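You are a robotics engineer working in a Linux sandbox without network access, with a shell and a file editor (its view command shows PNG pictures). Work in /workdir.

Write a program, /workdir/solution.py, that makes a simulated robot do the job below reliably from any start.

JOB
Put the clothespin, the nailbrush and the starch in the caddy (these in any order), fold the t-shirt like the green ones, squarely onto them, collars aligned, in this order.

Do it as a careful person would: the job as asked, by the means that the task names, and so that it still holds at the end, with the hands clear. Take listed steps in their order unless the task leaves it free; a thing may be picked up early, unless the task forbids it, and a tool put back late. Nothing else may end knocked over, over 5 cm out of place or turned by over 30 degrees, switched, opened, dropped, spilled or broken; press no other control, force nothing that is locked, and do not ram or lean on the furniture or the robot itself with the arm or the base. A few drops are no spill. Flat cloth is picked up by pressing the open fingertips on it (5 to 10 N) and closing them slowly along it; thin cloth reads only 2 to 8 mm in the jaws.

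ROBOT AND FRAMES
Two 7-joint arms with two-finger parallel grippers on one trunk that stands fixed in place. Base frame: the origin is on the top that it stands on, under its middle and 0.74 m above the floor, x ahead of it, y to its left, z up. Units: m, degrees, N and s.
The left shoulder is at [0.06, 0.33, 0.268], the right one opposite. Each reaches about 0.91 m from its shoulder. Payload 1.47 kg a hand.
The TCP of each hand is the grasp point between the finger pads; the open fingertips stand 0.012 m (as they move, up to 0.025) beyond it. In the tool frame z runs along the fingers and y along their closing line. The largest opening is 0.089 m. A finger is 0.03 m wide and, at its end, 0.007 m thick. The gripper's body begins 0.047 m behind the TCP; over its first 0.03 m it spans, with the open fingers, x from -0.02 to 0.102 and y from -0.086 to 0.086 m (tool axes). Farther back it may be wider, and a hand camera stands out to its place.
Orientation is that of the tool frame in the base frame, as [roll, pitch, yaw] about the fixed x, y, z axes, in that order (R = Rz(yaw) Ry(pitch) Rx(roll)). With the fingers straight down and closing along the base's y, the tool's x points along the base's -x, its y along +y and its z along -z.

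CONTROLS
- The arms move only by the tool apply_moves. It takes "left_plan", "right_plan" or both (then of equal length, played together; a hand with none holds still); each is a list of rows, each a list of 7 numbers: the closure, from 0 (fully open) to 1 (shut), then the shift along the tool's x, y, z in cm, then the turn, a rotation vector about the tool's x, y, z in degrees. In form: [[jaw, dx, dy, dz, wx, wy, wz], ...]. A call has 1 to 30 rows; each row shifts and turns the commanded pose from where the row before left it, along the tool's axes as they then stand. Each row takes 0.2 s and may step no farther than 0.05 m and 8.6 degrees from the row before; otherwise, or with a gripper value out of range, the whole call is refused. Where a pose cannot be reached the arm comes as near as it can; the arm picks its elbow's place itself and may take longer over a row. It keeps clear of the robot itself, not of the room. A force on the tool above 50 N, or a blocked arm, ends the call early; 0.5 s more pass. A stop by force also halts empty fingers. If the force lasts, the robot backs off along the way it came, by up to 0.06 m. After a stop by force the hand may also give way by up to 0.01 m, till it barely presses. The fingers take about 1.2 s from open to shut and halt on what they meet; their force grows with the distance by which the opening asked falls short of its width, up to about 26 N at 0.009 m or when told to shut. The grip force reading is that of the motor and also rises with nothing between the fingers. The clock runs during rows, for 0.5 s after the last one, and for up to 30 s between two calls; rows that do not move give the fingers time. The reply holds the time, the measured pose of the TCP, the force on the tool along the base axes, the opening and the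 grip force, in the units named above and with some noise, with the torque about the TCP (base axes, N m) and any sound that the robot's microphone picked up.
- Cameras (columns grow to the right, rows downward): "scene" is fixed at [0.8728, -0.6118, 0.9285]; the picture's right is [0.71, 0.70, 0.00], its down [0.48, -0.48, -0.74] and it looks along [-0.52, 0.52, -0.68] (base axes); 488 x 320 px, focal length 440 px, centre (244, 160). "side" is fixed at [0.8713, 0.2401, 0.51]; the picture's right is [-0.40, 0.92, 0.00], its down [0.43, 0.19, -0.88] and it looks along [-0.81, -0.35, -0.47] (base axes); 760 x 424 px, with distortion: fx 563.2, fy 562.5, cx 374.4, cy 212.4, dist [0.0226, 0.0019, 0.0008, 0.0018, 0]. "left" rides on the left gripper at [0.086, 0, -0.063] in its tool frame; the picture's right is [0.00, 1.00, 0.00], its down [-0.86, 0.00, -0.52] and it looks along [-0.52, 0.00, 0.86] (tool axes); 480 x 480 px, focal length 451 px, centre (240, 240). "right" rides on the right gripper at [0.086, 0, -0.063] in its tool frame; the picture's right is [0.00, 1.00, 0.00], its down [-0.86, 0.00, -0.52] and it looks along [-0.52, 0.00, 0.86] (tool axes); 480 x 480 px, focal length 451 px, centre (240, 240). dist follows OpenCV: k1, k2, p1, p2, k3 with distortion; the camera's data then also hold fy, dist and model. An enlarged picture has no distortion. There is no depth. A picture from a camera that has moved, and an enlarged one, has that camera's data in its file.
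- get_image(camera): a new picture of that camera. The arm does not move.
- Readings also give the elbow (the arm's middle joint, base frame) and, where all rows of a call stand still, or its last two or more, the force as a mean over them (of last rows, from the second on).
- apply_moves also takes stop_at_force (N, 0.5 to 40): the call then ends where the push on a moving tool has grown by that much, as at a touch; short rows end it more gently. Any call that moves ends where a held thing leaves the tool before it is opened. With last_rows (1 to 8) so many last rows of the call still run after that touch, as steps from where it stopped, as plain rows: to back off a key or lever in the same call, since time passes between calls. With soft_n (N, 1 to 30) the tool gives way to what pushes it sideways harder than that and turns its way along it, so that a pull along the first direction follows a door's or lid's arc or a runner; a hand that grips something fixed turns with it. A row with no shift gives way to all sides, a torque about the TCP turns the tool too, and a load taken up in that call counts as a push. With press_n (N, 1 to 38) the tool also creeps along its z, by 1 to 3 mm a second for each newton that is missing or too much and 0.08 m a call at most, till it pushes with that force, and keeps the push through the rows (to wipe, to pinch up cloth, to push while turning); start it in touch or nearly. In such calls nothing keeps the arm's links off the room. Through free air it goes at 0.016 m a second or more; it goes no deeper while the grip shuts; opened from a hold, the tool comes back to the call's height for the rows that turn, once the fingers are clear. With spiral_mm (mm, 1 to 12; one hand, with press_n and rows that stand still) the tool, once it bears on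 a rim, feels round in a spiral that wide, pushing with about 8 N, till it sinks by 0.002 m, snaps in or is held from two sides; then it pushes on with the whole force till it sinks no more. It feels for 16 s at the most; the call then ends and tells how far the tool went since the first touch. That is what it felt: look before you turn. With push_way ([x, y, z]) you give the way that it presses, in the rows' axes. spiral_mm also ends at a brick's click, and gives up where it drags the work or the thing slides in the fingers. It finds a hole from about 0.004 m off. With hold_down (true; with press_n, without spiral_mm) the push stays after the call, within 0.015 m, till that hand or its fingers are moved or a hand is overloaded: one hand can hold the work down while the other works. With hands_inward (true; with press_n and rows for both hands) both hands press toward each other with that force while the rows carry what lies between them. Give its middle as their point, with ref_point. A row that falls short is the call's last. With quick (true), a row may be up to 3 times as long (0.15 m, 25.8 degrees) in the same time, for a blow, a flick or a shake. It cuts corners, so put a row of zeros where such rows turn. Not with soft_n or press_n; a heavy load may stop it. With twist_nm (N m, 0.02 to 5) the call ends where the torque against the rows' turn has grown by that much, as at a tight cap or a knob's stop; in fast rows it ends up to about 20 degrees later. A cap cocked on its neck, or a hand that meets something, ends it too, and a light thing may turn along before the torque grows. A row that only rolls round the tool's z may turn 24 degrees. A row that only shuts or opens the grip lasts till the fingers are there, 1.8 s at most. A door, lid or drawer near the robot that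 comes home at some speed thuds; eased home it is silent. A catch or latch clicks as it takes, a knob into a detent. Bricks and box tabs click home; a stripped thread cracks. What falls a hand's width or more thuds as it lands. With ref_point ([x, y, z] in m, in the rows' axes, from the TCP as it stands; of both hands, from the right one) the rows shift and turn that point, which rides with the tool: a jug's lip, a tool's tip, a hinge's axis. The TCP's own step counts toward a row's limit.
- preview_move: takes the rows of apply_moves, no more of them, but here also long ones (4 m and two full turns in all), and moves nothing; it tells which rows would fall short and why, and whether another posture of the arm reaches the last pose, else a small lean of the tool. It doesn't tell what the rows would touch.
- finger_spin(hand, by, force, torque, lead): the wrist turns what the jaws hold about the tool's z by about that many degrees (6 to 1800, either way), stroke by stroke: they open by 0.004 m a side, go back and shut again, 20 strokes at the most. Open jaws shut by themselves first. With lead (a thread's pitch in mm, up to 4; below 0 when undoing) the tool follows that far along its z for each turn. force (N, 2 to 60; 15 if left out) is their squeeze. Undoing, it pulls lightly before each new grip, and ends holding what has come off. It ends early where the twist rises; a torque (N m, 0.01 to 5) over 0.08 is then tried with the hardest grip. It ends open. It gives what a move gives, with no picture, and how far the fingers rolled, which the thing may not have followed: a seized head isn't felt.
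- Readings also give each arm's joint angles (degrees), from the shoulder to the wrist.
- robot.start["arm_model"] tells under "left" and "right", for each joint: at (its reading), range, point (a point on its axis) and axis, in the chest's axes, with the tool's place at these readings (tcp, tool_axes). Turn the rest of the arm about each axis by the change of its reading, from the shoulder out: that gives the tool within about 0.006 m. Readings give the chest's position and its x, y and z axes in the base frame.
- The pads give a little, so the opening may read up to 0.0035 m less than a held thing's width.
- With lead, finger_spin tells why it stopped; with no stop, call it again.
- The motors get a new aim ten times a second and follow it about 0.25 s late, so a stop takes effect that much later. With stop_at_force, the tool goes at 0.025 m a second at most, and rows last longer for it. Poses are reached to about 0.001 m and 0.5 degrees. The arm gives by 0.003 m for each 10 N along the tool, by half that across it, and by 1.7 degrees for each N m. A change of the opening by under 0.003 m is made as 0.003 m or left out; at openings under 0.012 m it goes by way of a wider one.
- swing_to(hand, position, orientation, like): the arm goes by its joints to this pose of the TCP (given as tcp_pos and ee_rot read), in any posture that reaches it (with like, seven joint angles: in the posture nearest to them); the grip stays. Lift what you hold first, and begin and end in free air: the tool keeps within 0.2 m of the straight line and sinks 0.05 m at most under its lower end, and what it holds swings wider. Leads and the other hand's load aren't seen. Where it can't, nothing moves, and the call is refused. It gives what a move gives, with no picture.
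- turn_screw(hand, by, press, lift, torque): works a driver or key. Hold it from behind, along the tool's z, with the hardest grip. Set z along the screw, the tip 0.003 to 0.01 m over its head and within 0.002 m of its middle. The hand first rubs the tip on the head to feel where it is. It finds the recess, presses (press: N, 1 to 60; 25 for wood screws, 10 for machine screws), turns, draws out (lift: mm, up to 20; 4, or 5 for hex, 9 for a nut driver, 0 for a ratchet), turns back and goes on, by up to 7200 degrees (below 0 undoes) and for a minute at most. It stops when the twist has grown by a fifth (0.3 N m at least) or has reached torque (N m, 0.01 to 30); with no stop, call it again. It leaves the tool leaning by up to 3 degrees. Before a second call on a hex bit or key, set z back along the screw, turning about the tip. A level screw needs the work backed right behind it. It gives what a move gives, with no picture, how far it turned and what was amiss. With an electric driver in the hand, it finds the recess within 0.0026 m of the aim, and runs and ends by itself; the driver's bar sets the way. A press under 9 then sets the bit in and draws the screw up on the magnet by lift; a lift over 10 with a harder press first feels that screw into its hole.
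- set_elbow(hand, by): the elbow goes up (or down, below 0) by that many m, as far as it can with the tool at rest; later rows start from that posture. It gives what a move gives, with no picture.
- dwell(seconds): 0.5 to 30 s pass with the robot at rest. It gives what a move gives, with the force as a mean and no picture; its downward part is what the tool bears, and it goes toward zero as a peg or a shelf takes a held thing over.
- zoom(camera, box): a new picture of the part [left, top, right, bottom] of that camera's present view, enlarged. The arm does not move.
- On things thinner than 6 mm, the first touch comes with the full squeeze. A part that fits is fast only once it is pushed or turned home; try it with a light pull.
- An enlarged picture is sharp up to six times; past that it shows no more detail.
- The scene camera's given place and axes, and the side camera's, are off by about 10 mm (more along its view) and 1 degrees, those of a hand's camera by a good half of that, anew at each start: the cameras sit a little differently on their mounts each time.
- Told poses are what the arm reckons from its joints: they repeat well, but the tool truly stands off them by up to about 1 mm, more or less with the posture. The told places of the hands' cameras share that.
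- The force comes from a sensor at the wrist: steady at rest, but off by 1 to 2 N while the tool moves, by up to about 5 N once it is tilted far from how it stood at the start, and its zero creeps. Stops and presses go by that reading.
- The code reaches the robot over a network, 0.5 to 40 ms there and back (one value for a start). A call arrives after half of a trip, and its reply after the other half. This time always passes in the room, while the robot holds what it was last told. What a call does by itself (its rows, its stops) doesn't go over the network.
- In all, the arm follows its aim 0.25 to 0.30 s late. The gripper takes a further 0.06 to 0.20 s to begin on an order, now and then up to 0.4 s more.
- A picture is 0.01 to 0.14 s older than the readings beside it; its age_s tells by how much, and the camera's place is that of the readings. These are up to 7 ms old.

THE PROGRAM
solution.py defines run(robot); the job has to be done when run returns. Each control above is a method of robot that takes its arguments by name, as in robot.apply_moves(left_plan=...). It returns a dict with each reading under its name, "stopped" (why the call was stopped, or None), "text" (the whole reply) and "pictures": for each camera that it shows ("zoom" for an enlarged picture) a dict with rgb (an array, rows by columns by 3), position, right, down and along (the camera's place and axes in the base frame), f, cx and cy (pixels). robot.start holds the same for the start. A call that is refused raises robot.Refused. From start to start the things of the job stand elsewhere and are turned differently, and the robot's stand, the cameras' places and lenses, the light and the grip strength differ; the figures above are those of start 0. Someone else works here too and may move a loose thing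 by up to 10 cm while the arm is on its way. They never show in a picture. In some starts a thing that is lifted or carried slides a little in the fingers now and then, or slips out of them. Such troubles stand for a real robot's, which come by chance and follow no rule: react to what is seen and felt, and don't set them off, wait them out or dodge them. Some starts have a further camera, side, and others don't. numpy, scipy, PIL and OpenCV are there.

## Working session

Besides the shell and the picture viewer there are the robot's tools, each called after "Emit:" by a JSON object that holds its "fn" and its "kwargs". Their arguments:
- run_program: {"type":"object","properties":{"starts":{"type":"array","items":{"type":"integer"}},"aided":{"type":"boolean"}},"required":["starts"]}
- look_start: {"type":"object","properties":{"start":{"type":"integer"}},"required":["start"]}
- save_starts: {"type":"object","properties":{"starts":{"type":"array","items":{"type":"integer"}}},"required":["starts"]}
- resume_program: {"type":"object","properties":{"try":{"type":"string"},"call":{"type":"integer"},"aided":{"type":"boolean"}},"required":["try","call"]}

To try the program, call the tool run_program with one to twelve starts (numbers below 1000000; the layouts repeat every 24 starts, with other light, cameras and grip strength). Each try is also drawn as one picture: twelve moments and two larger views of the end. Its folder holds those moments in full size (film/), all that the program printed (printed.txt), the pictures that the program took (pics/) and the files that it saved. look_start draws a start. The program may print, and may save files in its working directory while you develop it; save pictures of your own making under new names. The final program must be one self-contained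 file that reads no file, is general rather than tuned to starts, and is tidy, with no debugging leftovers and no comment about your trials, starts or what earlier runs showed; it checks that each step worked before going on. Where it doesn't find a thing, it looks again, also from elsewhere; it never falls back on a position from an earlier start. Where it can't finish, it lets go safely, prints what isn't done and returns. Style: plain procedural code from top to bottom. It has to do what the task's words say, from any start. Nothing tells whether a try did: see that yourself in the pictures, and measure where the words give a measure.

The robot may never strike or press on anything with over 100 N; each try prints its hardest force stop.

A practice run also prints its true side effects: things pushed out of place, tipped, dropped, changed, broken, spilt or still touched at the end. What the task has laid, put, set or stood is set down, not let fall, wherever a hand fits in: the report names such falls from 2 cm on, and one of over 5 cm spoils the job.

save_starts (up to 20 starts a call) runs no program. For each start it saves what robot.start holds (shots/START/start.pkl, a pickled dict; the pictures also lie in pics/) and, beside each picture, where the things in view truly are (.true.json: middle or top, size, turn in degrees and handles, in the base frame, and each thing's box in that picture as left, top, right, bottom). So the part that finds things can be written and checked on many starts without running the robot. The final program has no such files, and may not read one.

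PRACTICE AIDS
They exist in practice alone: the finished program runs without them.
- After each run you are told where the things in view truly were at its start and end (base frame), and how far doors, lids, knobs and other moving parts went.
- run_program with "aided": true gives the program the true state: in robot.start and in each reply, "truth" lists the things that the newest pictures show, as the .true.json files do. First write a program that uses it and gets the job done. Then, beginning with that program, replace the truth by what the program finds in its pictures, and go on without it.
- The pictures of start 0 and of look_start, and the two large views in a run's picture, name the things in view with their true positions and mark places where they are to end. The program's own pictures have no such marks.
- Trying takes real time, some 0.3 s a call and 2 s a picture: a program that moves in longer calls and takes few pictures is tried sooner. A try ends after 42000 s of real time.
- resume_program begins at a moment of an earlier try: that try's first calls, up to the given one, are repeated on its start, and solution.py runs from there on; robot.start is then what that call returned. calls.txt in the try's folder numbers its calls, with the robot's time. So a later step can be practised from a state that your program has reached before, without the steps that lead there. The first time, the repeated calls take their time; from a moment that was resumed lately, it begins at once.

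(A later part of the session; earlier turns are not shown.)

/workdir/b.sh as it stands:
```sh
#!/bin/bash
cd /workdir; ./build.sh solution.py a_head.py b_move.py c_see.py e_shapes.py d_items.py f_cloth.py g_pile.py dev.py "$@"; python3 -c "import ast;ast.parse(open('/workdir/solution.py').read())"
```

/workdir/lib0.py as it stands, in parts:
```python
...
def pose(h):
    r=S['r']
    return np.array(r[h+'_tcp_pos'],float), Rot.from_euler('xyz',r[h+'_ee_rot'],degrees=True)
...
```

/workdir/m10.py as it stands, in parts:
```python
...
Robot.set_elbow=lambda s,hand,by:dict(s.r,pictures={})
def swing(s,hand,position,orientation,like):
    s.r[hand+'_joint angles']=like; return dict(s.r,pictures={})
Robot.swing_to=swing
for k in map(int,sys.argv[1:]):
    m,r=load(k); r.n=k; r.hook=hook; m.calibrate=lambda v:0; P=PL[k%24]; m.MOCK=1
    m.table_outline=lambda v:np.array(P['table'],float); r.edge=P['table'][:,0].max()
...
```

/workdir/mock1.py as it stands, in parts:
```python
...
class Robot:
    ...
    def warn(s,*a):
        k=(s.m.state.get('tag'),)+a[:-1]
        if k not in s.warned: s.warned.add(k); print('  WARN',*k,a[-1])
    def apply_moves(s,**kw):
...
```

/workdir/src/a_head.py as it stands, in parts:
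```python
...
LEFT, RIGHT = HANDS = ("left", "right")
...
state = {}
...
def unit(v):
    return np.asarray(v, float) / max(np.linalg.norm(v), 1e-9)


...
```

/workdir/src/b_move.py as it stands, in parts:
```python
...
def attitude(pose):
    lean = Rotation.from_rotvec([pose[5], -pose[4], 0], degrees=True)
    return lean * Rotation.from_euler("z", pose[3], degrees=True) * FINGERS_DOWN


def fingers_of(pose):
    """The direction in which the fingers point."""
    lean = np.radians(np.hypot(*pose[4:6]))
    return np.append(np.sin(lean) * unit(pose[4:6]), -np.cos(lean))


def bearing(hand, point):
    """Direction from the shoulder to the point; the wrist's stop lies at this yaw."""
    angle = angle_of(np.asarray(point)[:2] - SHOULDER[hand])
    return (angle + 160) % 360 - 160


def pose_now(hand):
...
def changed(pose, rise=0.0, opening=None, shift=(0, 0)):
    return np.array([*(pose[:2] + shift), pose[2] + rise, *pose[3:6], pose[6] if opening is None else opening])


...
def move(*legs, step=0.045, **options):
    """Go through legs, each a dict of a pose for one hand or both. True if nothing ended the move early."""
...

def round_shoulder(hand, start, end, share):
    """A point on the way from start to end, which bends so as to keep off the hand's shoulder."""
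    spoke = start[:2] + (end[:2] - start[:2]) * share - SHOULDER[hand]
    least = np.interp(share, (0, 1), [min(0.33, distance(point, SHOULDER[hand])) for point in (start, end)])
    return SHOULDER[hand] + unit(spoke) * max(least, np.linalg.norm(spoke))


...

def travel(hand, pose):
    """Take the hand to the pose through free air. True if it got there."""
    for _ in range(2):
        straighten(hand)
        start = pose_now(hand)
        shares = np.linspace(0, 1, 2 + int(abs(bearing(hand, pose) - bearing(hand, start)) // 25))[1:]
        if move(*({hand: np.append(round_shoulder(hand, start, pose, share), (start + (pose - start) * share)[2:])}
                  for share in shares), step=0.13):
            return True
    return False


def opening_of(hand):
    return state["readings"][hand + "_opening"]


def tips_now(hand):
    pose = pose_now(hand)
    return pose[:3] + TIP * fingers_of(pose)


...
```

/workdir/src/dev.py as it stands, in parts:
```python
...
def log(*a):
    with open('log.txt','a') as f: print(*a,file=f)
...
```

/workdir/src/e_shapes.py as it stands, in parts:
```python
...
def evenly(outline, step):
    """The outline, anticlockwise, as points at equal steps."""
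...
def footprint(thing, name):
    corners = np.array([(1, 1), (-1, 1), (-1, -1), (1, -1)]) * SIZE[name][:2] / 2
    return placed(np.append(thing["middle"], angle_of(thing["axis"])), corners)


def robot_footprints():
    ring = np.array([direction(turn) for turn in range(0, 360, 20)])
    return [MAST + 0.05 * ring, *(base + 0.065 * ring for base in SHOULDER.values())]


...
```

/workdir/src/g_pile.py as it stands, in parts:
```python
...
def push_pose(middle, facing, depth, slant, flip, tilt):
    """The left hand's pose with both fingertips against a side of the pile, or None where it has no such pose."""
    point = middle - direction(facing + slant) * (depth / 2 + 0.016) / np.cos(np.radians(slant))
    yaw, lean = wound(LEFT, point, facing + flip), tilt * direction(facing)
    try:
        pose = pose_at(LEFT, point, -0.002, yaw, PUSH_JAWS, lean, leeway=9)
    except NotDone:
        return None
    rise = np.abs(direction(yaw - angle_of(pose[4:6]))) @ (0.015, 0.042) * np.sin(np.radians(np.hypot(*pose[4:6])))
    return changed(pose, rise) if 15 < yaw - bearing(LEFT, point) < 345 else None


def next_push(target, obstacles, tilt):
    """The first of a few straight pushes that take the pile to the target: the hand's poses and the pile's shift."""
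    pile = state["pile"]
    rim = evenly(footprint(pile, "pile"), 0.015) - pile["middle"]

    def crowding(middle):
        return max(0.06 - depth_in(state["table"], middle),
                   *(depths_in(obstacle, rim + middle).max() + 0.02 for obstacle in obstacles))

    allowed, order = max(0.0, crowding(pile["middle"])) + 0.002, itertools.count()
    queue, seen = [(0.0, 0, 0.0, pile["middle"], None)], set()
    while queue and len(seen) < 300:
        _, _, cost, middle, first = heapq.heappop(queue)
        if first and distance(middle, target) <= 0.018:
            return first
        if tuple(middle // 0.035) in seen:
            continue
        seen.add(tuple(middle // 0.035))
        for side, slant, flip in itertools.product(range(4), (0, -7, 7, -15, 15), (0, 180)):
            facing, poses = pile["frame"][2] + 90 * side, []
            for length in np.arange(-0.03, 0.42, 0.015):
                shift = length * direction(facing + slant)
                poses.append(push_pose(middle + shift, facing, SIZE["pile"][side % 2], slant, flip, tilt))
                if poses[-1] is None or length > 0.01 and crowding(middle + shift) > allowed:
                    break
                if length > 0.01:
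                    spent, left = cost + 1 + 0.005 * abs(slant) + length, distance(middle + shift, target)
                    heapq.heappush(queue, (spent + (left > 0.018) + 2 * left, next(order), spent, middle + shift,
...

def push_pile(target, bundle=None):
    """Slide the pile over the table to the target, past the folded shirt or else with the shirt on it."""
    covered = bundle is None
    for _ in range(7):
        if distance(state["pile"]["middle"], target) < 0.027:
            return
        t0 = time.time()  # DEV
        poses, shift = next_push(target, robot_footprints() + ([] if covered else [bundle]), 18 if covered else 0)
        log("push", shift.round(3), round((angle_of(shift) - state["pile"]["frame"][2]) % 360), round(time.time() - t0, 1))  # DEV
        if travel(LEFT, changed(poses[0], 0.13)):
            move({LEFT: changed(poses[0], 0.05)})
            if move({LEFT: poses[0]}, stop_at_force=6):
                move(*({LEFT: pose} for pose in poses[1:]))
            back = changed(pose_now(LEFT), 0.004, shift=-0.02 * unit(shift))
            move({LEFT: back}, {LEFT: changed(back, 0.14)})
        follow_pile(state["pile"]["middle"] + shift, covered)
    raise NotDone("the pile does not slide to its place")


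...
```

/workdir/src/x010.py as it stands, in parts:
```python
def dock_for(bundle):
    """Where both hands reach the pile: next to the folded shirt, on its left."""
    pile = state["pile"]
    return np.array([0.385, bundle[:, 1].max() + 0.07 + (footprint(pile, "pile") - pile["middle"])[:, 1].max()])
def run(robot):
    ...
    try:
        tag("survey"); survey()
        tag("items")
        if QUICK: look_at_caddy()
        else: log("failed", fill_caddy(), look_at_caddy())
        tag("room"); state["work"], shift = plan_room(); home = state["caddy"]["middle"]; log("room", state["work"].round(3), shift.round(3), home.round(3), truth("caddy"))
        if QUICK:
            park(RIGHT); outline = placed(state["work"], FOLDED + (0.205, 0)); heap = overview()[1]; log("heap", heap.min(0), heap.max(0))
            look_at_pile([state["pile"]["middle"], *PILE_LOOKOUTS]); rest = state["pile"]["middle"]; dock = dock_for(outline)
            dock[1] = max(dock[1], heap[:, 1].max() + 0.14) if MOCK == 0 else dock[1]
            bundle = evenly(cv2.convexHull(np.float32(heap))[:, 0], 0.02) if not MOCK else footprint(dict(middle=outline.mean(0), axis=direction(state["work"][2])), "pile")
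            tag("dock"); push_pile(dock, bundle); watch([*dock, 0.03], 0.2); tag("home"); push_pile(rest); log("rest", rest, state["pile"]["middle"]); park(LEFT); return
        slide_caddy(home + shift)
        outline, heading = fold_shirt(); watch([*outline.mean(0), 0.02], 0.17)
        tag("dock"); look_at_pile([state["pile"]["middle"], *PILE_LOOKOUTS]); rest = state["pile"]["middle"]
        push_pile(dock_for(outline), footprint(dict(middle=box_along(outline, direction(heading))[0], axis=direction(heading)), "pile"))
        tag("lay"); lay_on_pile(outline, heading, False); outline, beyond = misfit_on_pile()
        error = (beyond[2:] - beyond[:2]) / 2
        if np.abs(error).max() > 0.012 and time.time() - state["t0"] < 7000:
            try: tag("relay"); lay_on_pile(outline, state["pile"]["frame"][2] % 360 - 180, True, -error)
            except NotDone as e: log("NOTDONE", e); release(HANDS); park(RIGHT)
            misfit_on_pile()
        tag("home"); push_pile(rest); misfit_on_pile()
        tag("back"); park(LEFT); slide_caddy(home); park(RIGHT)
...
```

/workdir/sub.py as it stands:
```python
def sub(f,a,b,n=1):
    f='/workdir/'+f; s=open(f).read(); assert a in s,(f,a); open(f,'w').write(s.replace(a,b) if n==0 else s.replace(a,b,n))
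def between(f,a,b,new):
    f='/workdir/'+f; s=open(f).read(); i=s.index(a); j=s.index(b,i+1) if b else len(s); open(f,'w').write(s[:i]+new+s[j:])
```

```bash
cd /workdir; for s in 0 2 4 6 11 18 20; do echo == $s; grep -E "^pile|^push|^rest|Error|NotDone|refused|short|stopped" runs/010_start$s/log.txt | cut -c1-250 | sed "s/{'name.*//"; done; grep -h swung runs/010_start{0,2,18}/log.txt | cut -c1-200
```

```text
== 0
pile [  0.277   0.523 184.847] [0.169 0.513] 0.0 
pile [  0.277   0.522 184.884] [0.168 0.513] 0.001 
push [0.149 0.013] 180 1.0
pile now [0.325 0.533] 187.5 aim [0.318 0.526] [([0.324, 0.532, 0.031], 97.0), ([0.315, 0.535, 0.01], 94.0)]
push [ 0.045 -0.174] 97 0.2
pile now [0.371 0.355] 190.8 aim [0.37  0.359] [([0.371, 0.355, 0.031], 100.0), ([0.363, 0.353, 0.01], 99.0)]
push [-0.085  0.176] 285 1.9
pile now [0.299 0.524] 189.7 aim [0.286 0.53 ] [([0.298, 0.523, 0.031], 99.0), ([0.29, 0.522, 0.01], 98.0)]
push [-0.12  -0.006] 353 0.2
pile now [0.184 0.511] 191.6 aim [0.179 0.518] [([0.183, 0.512, 0.031], 101.0), ([0.175, 0.51, 0.01], 100.0)]
rest [0.16846387 0.51302617] [0.18373227 0.51076095]
== 2
pile [  0.312   0.594 162.85 ] [0.208 0.626] 0.002 
pile [  0.312   0.595 163.301] [0.208 0.626] 0.002 
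push [ 0.179 -0.11 ] 165 0.4
pile now [0.393 0.524] 170.1 aim [0.387 0.516] [([0.394, 0.524, 0.031], 79.0), ([0.392, 0.537, 0.01], 76.0)]
push [-0.01  -0.059] 90 0.3
pile now [0.39 0.46] 174.6 aim [0.382 0.465] [([0.389, 0.46, 0.031], 84.0), ([0.386, 0.472, 0.01], 81.0)]
push [-0.149  0.014] 0 0.9
  [home] rows 5 t 66.5 real 6 l [0.384, 0.46, 0.07] [175, -18, 2] F[0.1, -0.1, -0.3] o0.07 g0.1 e0.12 stopped in row 3 (left hand): the held thing left the tool; the commanded pose is now the measured one
pile now [0.251 0.463] 183.8 aim [0.24  0.474] [([0.245, 0.463, 0.031], 93.0), ([0.255, 0.463, 0.01], 91.0)]
push [-0.031  0.162] 277 0.1
pile now [0.224 0.616] 185.8 aim [0.22  0.625] [([0.217, 0.618, 0.031], 96.0), ([0.226, 0.616, 0.01], 93.0)]
rest [0.20806718 0.62606732] [0.22404571 0.61600262]
== 4
pile [  0.3     0.511 171.17 ] [0.192 0.528] 0.001 
pile [  0.302   0.509 171.218] [0.194 0.525] 0.001 
push [ 0.188 -0.053] 173 0.1
pile now [0.388 0.479] 173.5 aim [0.382 0.472] [([0.389, 0.478, 0.031], 83.0), ([0.385, 0.494, 0.01], 81.0)]
push [-0.19   0.046] 353 0.3
  [home] rows 4 t 61.9 real 11 l [0.2, 0.536, 0.349] [157, 21, -10] F[0.2, -0.5, -0.2] o0.0883 g0.1 e-0.17 stopped in row 4 (left hand): the arm was blocked (forearm on something outside); the commanded pose is now the measured one
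  [home] rows 1 t 62.9 real 3 l [0.187, 0.537, 0.365] [156, 24, -12] F[-0.1, 0.1, -0.5] o0.0883 g0.1 e-0.18 stopped in row 1 (left hand): the arm was blocked (forearm on something outside); the commanded pose is now the measured one
pile now [0.203 0.513] 178.0 aim [0.199 0.525] [([0.202, 0.513, 0.031], 87.0), ([0.199, 0.522, 0.01], 86.0)]
rest [0.19445521 0.52541957] [0.20333443 0.51328686]
== 6
pile [  0.346   0.633 180.241] [0.237 0.632] 0.0 
pile [  0.345   0.633 180.284] [0.236 0.632] 0.001 
push [0.12  0.001] 180 1.1
pile now [0.364 0.638] 182.4 aim [0.356 0.633] [([0.361, 0.636, 0.031], 92.0), ([0.354, 0.643, 0.01], 90.0)]
push [ 0.006 -0.135] 90 0.3
pile now [0.375 0.501] 185.4 aim [0.37  0.503] [([0.372, 0.501, 0.031], 95.0), ([0.364, 0.503, 0.01], 93.0)]
push [-0.01   0.105] 270 0.8
pile now [0.367 0.598] 184.8 aim [0.365 0.605] [([0.365, 0.599, 0.031], 94.0), ([0.355, 0.595, 0.01], 94.0)]
push [-0.133  0.024] 345 0.2
pile now [0.24  0.613] 189.0 aim [0.234 0.622] [([0.239, 0.613, 0.031], 98.0), ([0.233, 0.606, 0.01], 98.0)]
rest [0.23601827 0.63242231] [0.23990206 0.6132675 ]
== 11
pile [  0.418   0.564 147.907] [0.325 0.622] 0.004 
pile [  0.417   0.565 148.086] [0.325 0.622] 0.004 
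push [ 0.082 -0.066] 173 1.0
pile now [0.416 0.556] 149.8 aim [0.406 0.556] [([0.414, 0.557, 0.031], 59.0), ([0.416, 0.563, 0.01], 58.0)]
push [-0.023 -0.039] 90 0.2
pile now [0.395 0.51 ] 153.6 aim [0.393 0.517] [([0.393, 0.51, 0.031], 63.0), ([0.393, 0.515, 0.01], 61.0)]
push [-0.081  0.04 ] 0 0.5
pile now [0.319 0.546] 154.5 aim [0.314 0.55 ] [([0.317, 0.546, 0.031], 64.0), ([0.317, 0.552, 0.01], 62.0)]
push [0.014 0.074] 285 0.1
pile now [0.333 0.607] 153.9 aim [0.332 0.619] [([0.333, 0.609, 0.031], 63.0), ([0.331, 0.613, 0.01], 62.0)]
rest [0.32470386 0.62218509] [0.3334913  0.60717718]
== 18
pile [  0.395   0.461 162.33 ] [0.291 0.494] 0.001 
pile [  0.394   0.463 162.57 ] [0.29  0.496] 0.002 
push [ 0.074 -0.014] 187 0.6
pile now [0.372 0.48 ] 163.0 aim [0.364 0.482] [([0.369, 0.48, 0.031], 72.0), ([0.367, 0.487, 0.01], 69.0)]
push [0.009 0.029] 270 0.2
  [dock] rows 2 t 46.4 real 130 l [0.333, 0.348, 0.002] [73, 1, 0] F[-0.5, -0.2, 2.9] o0.07 g0.5 e0.03 stopped in row 2 (left hand): the force on the tool changed by as much as was asked; the commanded pose now lies on the row's line, as far along as
pile now [0.371 0.482] 162.3 aim [0.38  0.509] [([0.369, 0.48, 0.031], 72.0), ([0.367, 0.487, 0.01], 69.0)]
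push [0.009 0.029] 270 0.2
pile now [0.381 0.508] 160.8 aim [0.38 0.51] [([0.38, 0.509, 0.031], 70.0), ([0.375, 0.51, 0.01], 69.0)]
push [-0.071  0.025] 0 0.8
  [home] rows 5 t 81.5 real 5 l [0.447, 0.485, 0.061] [161, -17, 6] F[0.0, -0.3, -0.1] o0.0697 g0.0 e0.17 stopped in row 3 (left hand): the held thing left the tool; the commanded pose is now the measured one
pile now [0.315 0.527] 164.4 aim [0.311 0.533] [([0.314, 0.528, 0.031], 74.0), ([0.315, 0.529, 0.01], 72.0)]
push [-0.008 -0.029] 90 0.2
pile now [0.32  0.434] 185.8 aim [0.306 0.498] [([0.31, 0.504, 0.031], 77.0), ([0.311, 0.508, 0.01], 75.0)]
push [-0.013  0.059] 277 0.2
  [home] rows 2 t 101.0 real 160 l [0.353, 0.298, 0.012] [96, -2, 18] F[0.4, -0.5, 3.2] o0.07 g0.9 e0.09 stopped in row 2 (left hand): the force on the tool changed by as much as was asked; the commanded pose now lies on the row's line, as far along 
pile now [0.322 0.426] 186.8 aim [0.307 0.493] [([0.31, 0.504, 0.031], 77.0), ([0.311, 0.508, 0.01], 75.0)]
push [-0.018  0.073] 277 0.2
  [home] rows 2 t 110.1 real 101 l [0.357, 0.291, 0.01] [97, -2, 18] F[0.0, -0.4, 3.8] o0.0704 g0.4 e0.10 stopped in row 2 (left hand): the force on the tool changed by as much as was asked; the commanded pose now lies on the row's line, as far along
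pile now [0.323 0.43 ] 187.2 aim [0.304 0.499] [([0.31, 0.504, 0.031], 77.0), ([0.311, 0.508, 0.01], 75.0)]
push [-0.018  0.073] 277 0.2
  [home] rows 2 t 119.0 real 110 l [0.358, 0.295, 0.009] [97, -2, 18] F[0.3, -0.4, 3.1] o0.07 g1.0 e0.10 stopped in row 2 (left hand): the force on the tool changed by as much as was asked; the commanded pose now lies on the row's line, as far along 
pile now [0.322 0.432] 187.5 aim [0.305 0.502] [([0.31, 0.504, 0.031], 77.0), ([0.311, 0.508, 0.01], 75.0)]
push [-0.019  0.073] 277 0.2
  [home] rows 2 t 128.1 real 93 l [0.359, 0.297, 0.008] [98, -2, 18] F[-0.6, -0.7, 4.0] o0.0704 g2.1 e0.10 stopped in row 2 (left hand): the force on the tool changed by as much as was asked; the commanded pose now lies on the row's line, as far alon
pile now [0.322 0.433] 187.1 aim [0.304 0.504] [([0.31, 0.504, 0.031], 77.0), ([0.311, 0.508, 0.01], 75.0)]
push [-0.015  0.058] 277 0.2
  [home] rows 2 t 137.1 real 74 l [0.357, 0.298, 0.009] [97, -2, 18] F[0.2, -0.1, 3.5] o0.07 g1.2 e0.10 stopped in row 2 (left hand): the force on the tool changed by as much as was asked; the commanded pose now lies on the row's line, as far along a
pile now [0.31  0.505] 168.2 aim [0.307 0.492] [([0.31, 0.504, 0.031], 77.0), ([0.311, 0.508, 0.01], 75.0)]
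    raise NotDone("the pile does not slide to its place")
<run_path>.NotDone: the pile does not slide to its place
== 20
pile [  0.482   0.561 156.698] [0.382 0.604] 0.0 
pile [  0.483   0.558 156.902] [0.382 0.601] 0.0 
push [-0.025 -0.178] 105 1.1
pile now [0.356 0.423] 161.9 aim [0.357 0.423] [([0.353, 0.421, 0.031], 71.0), ([0.358, 0.424, 0.01], 68.0)]
push [ 0.029 -0.009] 180 0.2
pile now [0.391 0.414] 163.8 aim [0.384 0.413] [([0.391, 0.413, 0.031], 73.0), ([0.389, 0.419, 0.01], 71.0)]
push [0.004 0.18 ] 285 0.2
pile now [0.404 0.581] 163.5 aim [0.395 0.594] [([0.403, 0.582, 0.031], 73.0), ([0.401, 0.588, 0.01], 70.0)]
push [-0.014  0.004] 0 0.2
pile now [0.395 0.583] 164.9 aim [0.389 0.585] [([0.393, 0.583, 0.031], 74.0), ([0.39, 0.59, 0.01], 71.0)]
rest [0.38226487 0.60098173] [0.39490764 0.58308037]
swung left [38.4, -34.6, -48.3, 134.4, -26.9, 72.4, -55.5] [6.0, -23.5, -22.4, 135.6, -9.7, 66.8, -70.7] 24.6 None
swung left [14.0, -54.0, -51.4, 107.8, -10.2, 119.3, -105.2] [-23.5, -28.1, -39.4, 108.3, 3.6, 117.4, -135.6] 33.2 None
swung left [31.0, -44.4, -60.9, 101.3, -7.5, 108.8, -100.0] [-18.4, -13.9, -38.5, 101.0, 14.6, 111.0, -130.3] 76.3 None
swung left [32.2, -39.9, -76.3, 86.6, -10.8, 117.9, -116.1] [-56.4, 2.5, -22.0, 86.4, 15.7, 119.5, -151.2] 30.6 None
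swung left [-71.2, 5.8, 54.2, 135.3, -13.3, 59.0, -12.7] [-12.0, -7.6, -4.6, 124.5, -7.4, 79.9, -19.1] 70.0 None
swung left [-18.9, 6.7, -61.9, 84.1, 18.6, 121.0, -154.9] [-67.0, 3.5, -9.5, 84.5, 15.5, 119.7, -150.6] 84.7 None
swung left [1.1, -22.2, -47.3, 105.3, 10.2, 109.4, -124.2] [-10.2, -18.3, -39.6, 104.9, 13.0, 110.6, -128.6] 23.9 None
swung left [-69.8, 9.1, 64.1, 82.8, -20.0, 121.9, 156.2] [18.2, 4.9, -32.7, 83.7, -13.3, 118.9, 147.7] 38.6 None
swung left [54.0, -58.8, -48.3, 157.5, -41.5, 74.3, -70.0] [39.1, -50.2, -31.3, 151.8, -24.3, 74.9, -82.4] 49.7 None
swung left [77.5, -37.6, -87.2, 77.1, -10.8, 119.3, -119.3] [-64.2, 10.6, 25.0, 77.0, 12.9, 119.8, -146.1] 54.9 None
swung left [-56.0, -43.7, 42.1, 155.6, 31.1, 63.4, -145.5] [26.3, -43.9, -31.6, 148.9, -22.4, 71.7, -97.7] 66.3 None
swung left [79.8, -26.7, -100.1, 76.7, -2.5, 118.5, -128.3] [-64.1, 11.2, 25.4, 76.0, 12.4, 120.4, -144.9] 72.5 None
swung left [3.1, -19.5, -47.2, 102.6, 10.7, 109.4, -124.6] [-5.1, -17.2, -41.4, 102.7, 12.8, 110.0, -127.6] 104.9 None
swung left [-5.8, -16.3, -42.5, 101.8, 13.2, 110.3, -128.4] [-8.5, -15.6, -40.6, 101.9, 13.8, 110.4, -129.2] 113.9 None
swung left [-8.6, -15.5, -40.7, 101.7, 13.7, 110.5, -128.8] [-8.6, -15.4, -40.8, 101.7, 13.8, 110.4, -129.0] 122.8 None
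swung left [-10.0, -14.6, -40.2, 101.3, 14.0, 110.8, -129.4] [-9.9, -14.5, -40.1, 101.3, 14.0, 110.9, -129.3] 132.0 None
```

```bash
cd /workdir && python3 - <<'E'
from sub import *
between('src/b_move.py','def round_shoulder(','def opening_of(hand):','''def travel(hand, pose):
    """Take the hand to the pose through free air, with the elbow upright. True if it got there."""
    if tips_now(hand)[2] < 0.13:
        move({hand: changed(pose_now(hand), 0.14 - tips_now(hand)[2])}, step=0.1)
    high, side = changed(pose, max(0, 0.165 - pose[2])), 1 if hand == LEFT else -1
    heading = bearing(hand, high[:3] - 0.247 * fingers_of(high))
    upright = [-side * heading, -10, 0, 110, 0, 80, side * (high[3] - heading - 180)]
    try:
        state["readings"] = state["robot"].swing_to(hand=hand, position=high[:3].tolist(), like=list(map(float, upright)),
                                                    orientation=attitude(high).as_euler("xyz", degrees=True).tolist())
        log("  swung", hand, np.round(upright), state["readings"][hand + "_joint angles"], state["readings"]["time_s"], state["readings"]["stopped"] or "", (pose_now(hand) - high)[:6].round(3))  # DEV
    except state["robot"].Refused as refusal:
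        log("refused", hand, high.round(2), refusal)  # DEV
        move({hand: high}, step=0.12)
    gap = np.abs(pose - pose_now(hand))
    return max(gap[:3].max(), gap[3:6].max() / 1000, gap[6]) < 0.003 or move({hand: pose})


''')
sub('src/g_pile.py','def next_push(target, obstacles, tilt):','def next_push(target, heading, obstacles, tilt):')
sub('src/g_pile.py','''    rim = evenly(footprint(pile, "pile"), 0.015) - pile["middle"]
''','''    rim = evenly(footprint(pile, "pile"), 0.015) - pile["middle"]
    steered = pile["frame"][2] + np.clip((heading - pile["frame"][2] + 180) % 360 - 180, -6, 6) - 2
''')
sub('src/g_pile.py','facing, poses = pile["frame"][2] + 90 * side, []','facing, poses = steered + 90 * side, []')
sub('src/g_pile.py','def push_pile(target, bundle=None):','def push_pile(target, heading, bundle=None):')
sub('src/g_pile.py','next_push(target, robot_footprints()','next_push(target, heading, robot_footprints()')
sub('src/g_pile.py','''            back = changed(pose_now(LEFT), 0.004, shift=-0.02 * unit(shift))
            move({LEFT: back}, {LEFT: changed(back, 0.14)})
''','''            move({LEFT: changed(pose_now(LEFT), 0.004, shift=-0.025 * unit(shift))})
''')
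sub('src/g_pile.py','(depth / 2 + 0.016)','(depth / 2 + 0.017)')
sub('src/x010.py','push_pile(dock, bundle)','push_pile(dock, 180, bundle)')
sub('src/x010.py','rest = state["pile"]["middle"]','rest, turned = state["pile"]["middle"], state["pile"]["frame"][2]',0)
sub('src/x010.py','push_pile(rest)','push_pile(rest, turned)',0)
sub('src/x010.py','push_pile(dock_for(outline), ','push_pile(dock_for(outline), 180, ')
between('m10.py','def swing(s','Robot.swing_to','''def swing(s,hand,position,orientation,like):
    s.r[hand+'_joint angles']=like; s.r[hand+'_tcp_pos']=position; s.r[hand+'_ee_rot']=orientation
    if abs(like[6])>170: s.warn('swingJ7',hand,(round(like[6]),np.round(position,2)))
    return s.apply_moves(**{hand+'_plan':[[1-s.m.state['opening'][hand]/0.089,0,0,0,0,0,0]]})
''')
E
grep -n "round_shoulder\|parked\|straighten" src/[a-h]*.py src/x010.py; ./b.sh q0.py x010.py && python3 m10.py 0 1 2 3 4 5 6 7 9 10 11 12 14 15 16 17 20 21 22 23 2>&1 | cut -c1-230
```

```text
0
  WARN side1 arms base grip (np.float64(0.03), ([0.31, 0.34, 0.14], [0.09, 0.18, 0.16]))
push [ 0.186 -0.057] 163 0.3|push [ 0.007 -0.075] 95 0.2|push [0.005 0.12 ] 268 2.0|push [-0.195  0.007] 358 0.2|
1
push [ 0.04  -0.175] 108 0.2|push [-0.025  0.178] 283 0.2|
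2
push [ 0.179 -0.109] 169 0.8|push [-0.004 -0.18 ] 109 0.2|push [0.046 0.111] 268 2.4|push [-0.227  0.173] 343 0.2|
3
  WARN lay arms grip cam (np.float64(0.012), ([0.25, 0.26, 0.28], [0.3, 0.12, 0.28]))
  WARN relay arms grip cam (np.float64(0.008), ([0.24, 0.26, 0.28], [0.28, 0.12, 0.28]))
  WARN relay D right (np.float64(0.636), array([0.46, 0.18, 0.19]))
push [ 0.014 -0.058] 82 0.4|push [0.058 0.014] 172 0.1|push [-0.02   0.057] 268 0.5|push [-0.042 -0.015] 358 0.1|
4
push [ 0.148 -0.022] 184 1.0|push [ 0.02  -0.179] 109 0.2|push [0.023 0.087] 268 1.7|push [-0.196  0.111] 343 0.2|
5
push [ 0.124 -0.273] 97 1.5|push [0.055 0.025] 187 0.1|push [-0.144  0.246] 283 0.4|push [-0.029 -0.008] 358 0.2|
6
push [ 0.045 -0.002] 180 4.5|push [ 0.078 -0.336] 105 0.3|push [-0.06   0.309] 283 0.4|push [-0.059  0.012] 351 0.3|
7
push [ 0.018 -0.209] 97 0.3|push [-0.011  0.21 ] 275 0.2|
9
  WARN dock elbow left (array([-0.15,  0.29,  0.47]), array([0.26, 0.37, 0.16]))
push [ 0.078 -0.071] 169 0.1|push [-0.088  0.058] 358 0.2|
10
push [ 0.048 -0.235] 82 0.2|push [-0.044  0.236] 261 0.2|
11
  WARN relay arms fore wrist (np.float64(0.024), ([0.31, 0.47, 0.28], [0.24, 0.34, 0.28]))
push [-0.036 -0.207] 109 0.4|push [ 0.102 -0.063] 177 0.2|push [0.069 0.116] 268 2.0|push [-0.136  0.14 ] 343 0.2|
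12
push [ 0.09  -0.003] 180 2.1|push [ 0.057 -0.248] 105 0.2|push [-0.043  0.221] 283 0.4|push [-0.103  0.02 ] 351 0.2|
14
push [ 0.148 -0.027] 184 1.8|push [ 0.021 -0.239] 109 0.2|push [0.042 0.144] 268 2.0|push [-0.205  0.125] 343 0.2|
15
push [-0.035 -0.222] 78 0.3|push [0.022 0.224] 261 0.2|
16
push [ 0.088 -0.207] 82 0.2|push [-0.084  0.209] 261 0.1|
17
  WARN lay arms fore wrist (np.float64(0.027), ([0.31, 0.48, 0.28], [0.24, 0.34, 0.28]))
  WARN relay arms fore wrist (np.float64(0.02), ([0.29, 0.48, 0.28], [0.22, 0.34, 0.28]))
push [ 0.154 -0.12 ] 169 0.3|push [-0.016 -0.058] 101 0.2|push [-0.184  0.177] 343 2.3|push [ 0.042 -0.017] 185 0.1|
20
  WARN dock elbow left (array([-0.17,  0.28,  0.46]), array([0.25, 0.37, 0.16]))
push [-0.032 -0.268] 109 0.4|push [ 0.028 -0.011] 184 0.2|push [0.053 0.234] 283 0.4|push [-0.053  0.028] 358 0.2|
21
  WARN lay D right (np.float64(0.633), array([0.46, 0.22, 0.19]))
push [ 0.028 -0.147] 89 0.2|push [-0.025  0.148] 268 0.2|
22
  WARN lay arms grip cam (np.float64(0.028), ([0.25, 0.33, 0.28], [0.3, 0.19, 0.28]))
  WARN relay arms grip cam (np.float64(0.025), ([0.24, 0.33, 0.28], [0.29, 0.19, 0.28]))
push [ 0.118 -0.209] 97 0.2|push [-0.11   0.213] 275 0.2|
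23
push [ 0.045 -0.002] 177 3.5|push [ 0.054 -0.234] 102 0.2|push [-0.054  0.218] 283 0.4|push [-0.045  0.001] 358 0.2|
```

```bash
cd /workdir; ls; wc -l src/*.py; cat b.sh
```

```text
b.sh
build.sh
cal.py
crop.py
kin.py
layouts.pkl
layouts.py
lib0.py
lib1.py
lib2.py
m10.py
m8.py
mock0.py
mock1.py
mont.py
off.py
pics
places.pkl
rect.py
runs
shots
show.py
solution.py
src
src_009
start0
sub.py
tab.py
them.py
titems.py
tplace.py
ttail.py
view
   75 src/a_head.py
  166 src/b_move.py
  169 src/c_see.py
  191 src/d_items.py
   30 src/dev.py
  181 src/e_shapes.py
  301 src/f_cloth.py
  131 src/g_pile.py
    1 src/q0.py
    1 src/q1.py
  190 src/x007.py
   89 src/x008.py
   37 src/x010.py
 1562 total
#!/bin/bash
cd /workdir; ./build.sh solution.py a_head.py b_move.py c_see.py e_shapes.py d_items.py f_cloth.py g_pile.py dev.py "$@"; python3 -c "import ast;ast.parse(open('/workdir/solution.py').read())"
```

```bash
cd /workdir; cat src/a_head.py src/b_move.py
```

```text
import heapq
import itertools

import cv2
import numpy as np
from scipy.ndimage import gaussian_filter1d, uniform_filter1d
from scipy.optimize import least_squares
from scipy.spatial.transform import Rotation

LEFT, RIGHT = HANDS = ("left", "right")
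SHOULDER = {LEFT: np.array([0.06, 0.33]), RIGHT: np.array([0.06, -0.33])}
SHOULDER_Z = 0.268
MAST = np.array([-0.02, 0.0])
CAMERA_IN_TOOL = np.array([0.086, 0.0, -0.063])
FINGERS_DOWN = Rotation.from_euler("xyz", [180, 0, 180], degrees=True)
MAX_OPENING = 0.089
TIP = 0.025  # the fingertips stand this far beyond the TCP at small openings

# Length, width and height of the rigid things.
SIZE = {
    "starch": (0.066, 0.036, 0.026),
    "nailbrush": (0.078, 0.030, 0.024),
    "clothespin": (0.085, 0.022, 0.016),
    "caddy": (0.150, 0.135, 0.042),
    "pile": (0.218, 0.184, 0.038),
}

# The robot, its last readings, the openings asked and the camera mount errors.
state = {}


# ---------------------------------------------------------------- geometry

def unit(v):
    return np.asarray(v, float) / max(np.linalg.norm(v), 1e-9)


def direction(degrees):
    return np.array([np.cos(np.radians(degrees)), np.sin(np.radians(degrees))])


def angle_of(v):
    return np.degrees(np.arctan2(v[1], v[0]))


def left_of(v):
    return np.array([-v[1], v[0]])


def distance(a, b):
    return float(np.linalg.norm(np.asarray(a)[:2] - np.asarray(b)[:2]))


def box_along(points, axis):
    """Middle, length and width of the box round the points that lies along axis."""
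    axes = np.array([axis, left_of(axis)])
    low, high = (points @ axes.T).min(0), (points @ axes.T).max(0)
    return (low + high) / 2 @ axes, *(high - low)


def tightest_axis(points):
    """The long direction of the smallest rectangle round the points."""
    _, (a, b), turn = cv2.minAreaRect(np.float32(points * 1000))
    return direction(turn if a > b else turn + 90)


def area_of(polygon):
    return cv2.contourArea(np.float32(polygon))


def depth_in(polygon, point):
    """Distance of the point from the polygon's edge, below zero outside."""
    return cv2.pointPolygonTest(np.float32(polygon * 1000), tuple(map(float, point[:2] * 1000)), True) / 1000


# ---------------------------------------------------------------- arm poses
# A pose is [x, y, z, yaw, lean x, lean y, opening]. The yaw is not wrapped, since the wrist cannot
# turn through its stop; the jaws close across it and the camera sits on its back side. The lean is
# the way, in degrees, in which the fingers point off the vertical.

class NotDone(Exception):
    """A step could not be done."""


def attitude(pose):
    lean = Rotation.from_rotvec([pose[5], -pose[4], 0], degrees=True)
    return lean * Rotation.from_euler("z", pose[3], degrees=True) * FINGERS_DOWN


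def fingers_of(pose):
    """The direction in which the fingers point."""
    lean = np.radians(np.hypot(*pose[4:6]))
    return np.append(np.sin(lean) * unit(pose[4:6]), -np.cos(lean))


def bearing(hand, point):
    """Direction from the shoulder to the point; the wrist's stop lies at this yaw."""
    angle = angle_of(np.asarray(point)[:2] - SHOULDER[hand])
    return (angle + 160) % 360 - 160


def pose_now(hand):
    readings = state["readings"]
    place = np.array(readings[hand + "_tcp_pos"], float)
    turn = Rotation.from_euler("xyz", readings[hand + "_ee_rot"], degrees=True)
    fingers = turn.apply([0, 0, 1])
    lean = unit(fingers[:2]) * np.degrees(np.arccos(np.clip(-fingers[2], -1, 1)))
    yaw = (attitude([0, 0, 0, 0, *lean]) * FINGERS_DOWN.inv()).inv() * turn * FINGERS_DOWN.inv()
    yaw = yaw.as_rotvec(degrees=True)[2]
    wrist = readings[hand + "_joint angles"][6] * (1 if hand == LEFT else -1)
    yaw += 360 * np.round((bearing(hand, place) + 180 + wrist - yaw) / 360)
    return np.array([*place, yaw, *lean, state["opening"][hand]])


def in_reach(hand, pose):
    """True where the arm is neither stretched out nor has its elbow far behind the shoulder."""
    fingers = fingers_of(pose)
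    flange = pose[:3] - 0.247 * fingers - np.append(SHOULDER[hand], SHOULDER_Z)
    wrist = flange - 0.076 * unit(flange - (flange @ fingers) * fingers)
    span = np.linalg.norm(wrist)
    if not 0.125 < span < 0.615 or np.hypot(*flange[:2]) < 0.188:
        return False
    rise = np.arcsin(wrist[2] / span) + np.arccos((span ** 2 - 0.0346) / (0.595 * span))
    return 0.298 * np.cos(rise) > (-0.15 if hand == LEFT else -0.11)


def pose_at(hand, point, z, yaw, opening, lean=(0, 0), leeway=84):
    """The pose with the fingertips at the point and height, leaning no more than the arm needs."""
    outward = unit(np.asarray(point) - SHOULDER[hand])
    for extra in sorted(range(-min(leeway, 60), leeway + 1, 3), key=abs):
        pose = np.array([*point, z, yaw, *(np.asarray(lean) + extra * outward), opening])
        pose[:3] -= TIP * fingers_of(pose)
        if in_reach(hand, pose):
            return pose
    raise NotDone(f"the {hand} hand does not reach {np.round(point, 2)}")


def pinch_pose(hand, point, z, yaw, opening, tilt=0):
    """A pose in which both fingertips come down at once: it leans only about the closing line."""
    changes = itertools.product(range(-36, 37, 3), range(-60, 61, 10))
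    for extra, turn in sorted(changes, key=lambda change: abs(change[0]) + 0.4 * abs(change[1])):
        rise = 0.015 * abs(np.sin(np.radians(tilt + extra)))
        pose = np.array([*point, z + rise, yaw + turn, *((tilt + extra) * direction(yaw + turn)), opening])
        pose[:3] -= TIP * fingers_of(pose)
        if in_reach(hand, pose) and 15 < pose[3] - bearing(hand, point) < 345:
            return pose
    raise NotDone(f"the {hand} hand does not reach {np.round(point, 2)}")


def wound(hand, point, yaw):
    """The same yaw, within the wrist's range."""
    return bearing(hand, point) + (yaw - bearing(hand, point)) % 360


def half_turns(hand, stations):
    """The half turns to add to the yaws of (point, yaw) stations to keep the wrist off its stop."""
    wrist = [yaw - bearing(hand, point) for point, yaw in stations]
    return 180 * round(1 - (max(wrist) + min(wrist)) / 360)


def eye_pose(hand, point, z, yaw):
    """The pose in which the hand's camera stands over the point and looks straight down."""
    pose = np.array([*point, z, wound(hand, point, yaw), *(-31 * direction(yaw)), MAX_OPENING])
    pose[:3] -= attitude(pose).apply(CAMERA_IN_TOOL)
    return pose


def changed(pose, rise=0.0, opening=None, shift=(0, 0)):
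    return np.array([*(pose[:2] + shift), pose[2] + rise, *pose[3:6], pose[6] if opening is None else opening])


# ---------------------------------------------------------------- moving

def row_between(a, b):
    back = attitude(a).inv()
    closure = np.clip(1 - b[6] / MAX_OPENING, 0, 1)
    return [float(v) for v in (closure, *back.apply(b[:3] - a[:3]) * 100, *(back * attitude(b)).as_rotvec(degrees=True))]


def move(*legs, step=0.045, **options):
    """Go through legs, each a dict of a pose for one hand or both. True if nothing ended the move early."""
    hands = [hand for hand in HANDS if any(hand in leg for leg in legs)]
    paths = {hand: [pose_now(hand)] for hand in hands}
    if step > 0.05:
        options["quick"] = True
    for leg in legs:
        ends = {hand: leg.get(hand, paths[hand][-1]) for hand in hands}
        gaps = {hand: ends[hand] - paths[hand][-1] for hand in hands}
        rows = max(max(np.linalg.norm(gap[:3]) / step,
                       (abs(gap[3]) + np.linalg.norm(gap[4:6])) / (20 if step > 0.05 else 8.2)) for gap in gaps.values())
        rows = max(1, int(np.ceil(rows)))
        for hand in hands:
            paths[hand] += [ends[hand] - np.append(gaps[hand][:6], 0) * k / rows for k in range(rows)[::-1]]
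    for first in range(0, len(paths[hands[0]]) - 1, 30):
        parts = {hand: path[first:first + 31] for hand, path in paths.items()}
        plans = {hand + "_plan": list(map(row_between, part, part[1:])) for hand, part in parts.items()}
        reply = state["readings"] = state["robot"].apply_moves(**plans, **options)
        state["opening"].update({hand: part[-1][6] for hand, part in parts.items()})
        report(reply, hands, len(parts[hands[0]]) - 1)  # DEV
        if reply["stopped"] or "short by" in reply["text"]:
            return False
    return True


def carry(*legs, **options):
    if not move(*legs, **options):
        raise NotDone(f"a move ended early ({state['readings']['stopped'] or 'out of reach'})")


def travel(hand, pose):
    """Take the hand to the pose through free air, with the elbow upright. True if it got there."""
    if tips_now(hand)[2] < 0.13:
        move({hand: changed(pose_now(hand), 0.14 - tips_now(hand)[2])}, step=0.1)
    high, side = changed(pose, max(0, 0.165 - pose[2])), 1 if hand == LEFT else -1
    heading = bearing(hand, high[:3] - 0.247 * fingers_of(high))
    upright = [-side * heading, -10, 0, 110, 0, 80, side * (high[3] - heading - 180)]
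    try:
        state["readings"] = state["robot"].swing_to(hand=hand, position=high[:3].tolist(), like=list(map(float, upright)),
                                                    orientation=attitude(high).as_euler("xyz", degrees=True).tolist())
        log("  swung", hand, np.round(upright), state["readings"][hand + "_joint angles"], state["readings"]["time_s"], state["readings"]["stopped"] or "", (pose_now(hand) - high)[:6].round(3))  # DEV
    except state["robot"].Refused as refusal:
        log("refused", hand, high.round(2), refusal)  # DEV
        move({hand: high}, step=0.12)
    gap = np.abs(pose - pose_now(hand))
    return max(gap[:3].max(), gap[3:6].max() / 1000, gap[6]) < 0.003 or move({hand: pose})


def opening_of(hand):
    return state["readings"][hand + "_opening"]


def tips_now(hand):
    pose = pose_now(hand)
    return pose[:3] + TIP * fingers_of(pose)


def park(hand):
    side = 1 if hand == LEFT else -1
    travel(hand, pose_at(hand, (0.4, 0.45 * side), 0.22, 180 - 60 * side, MAX_OPENING))
```

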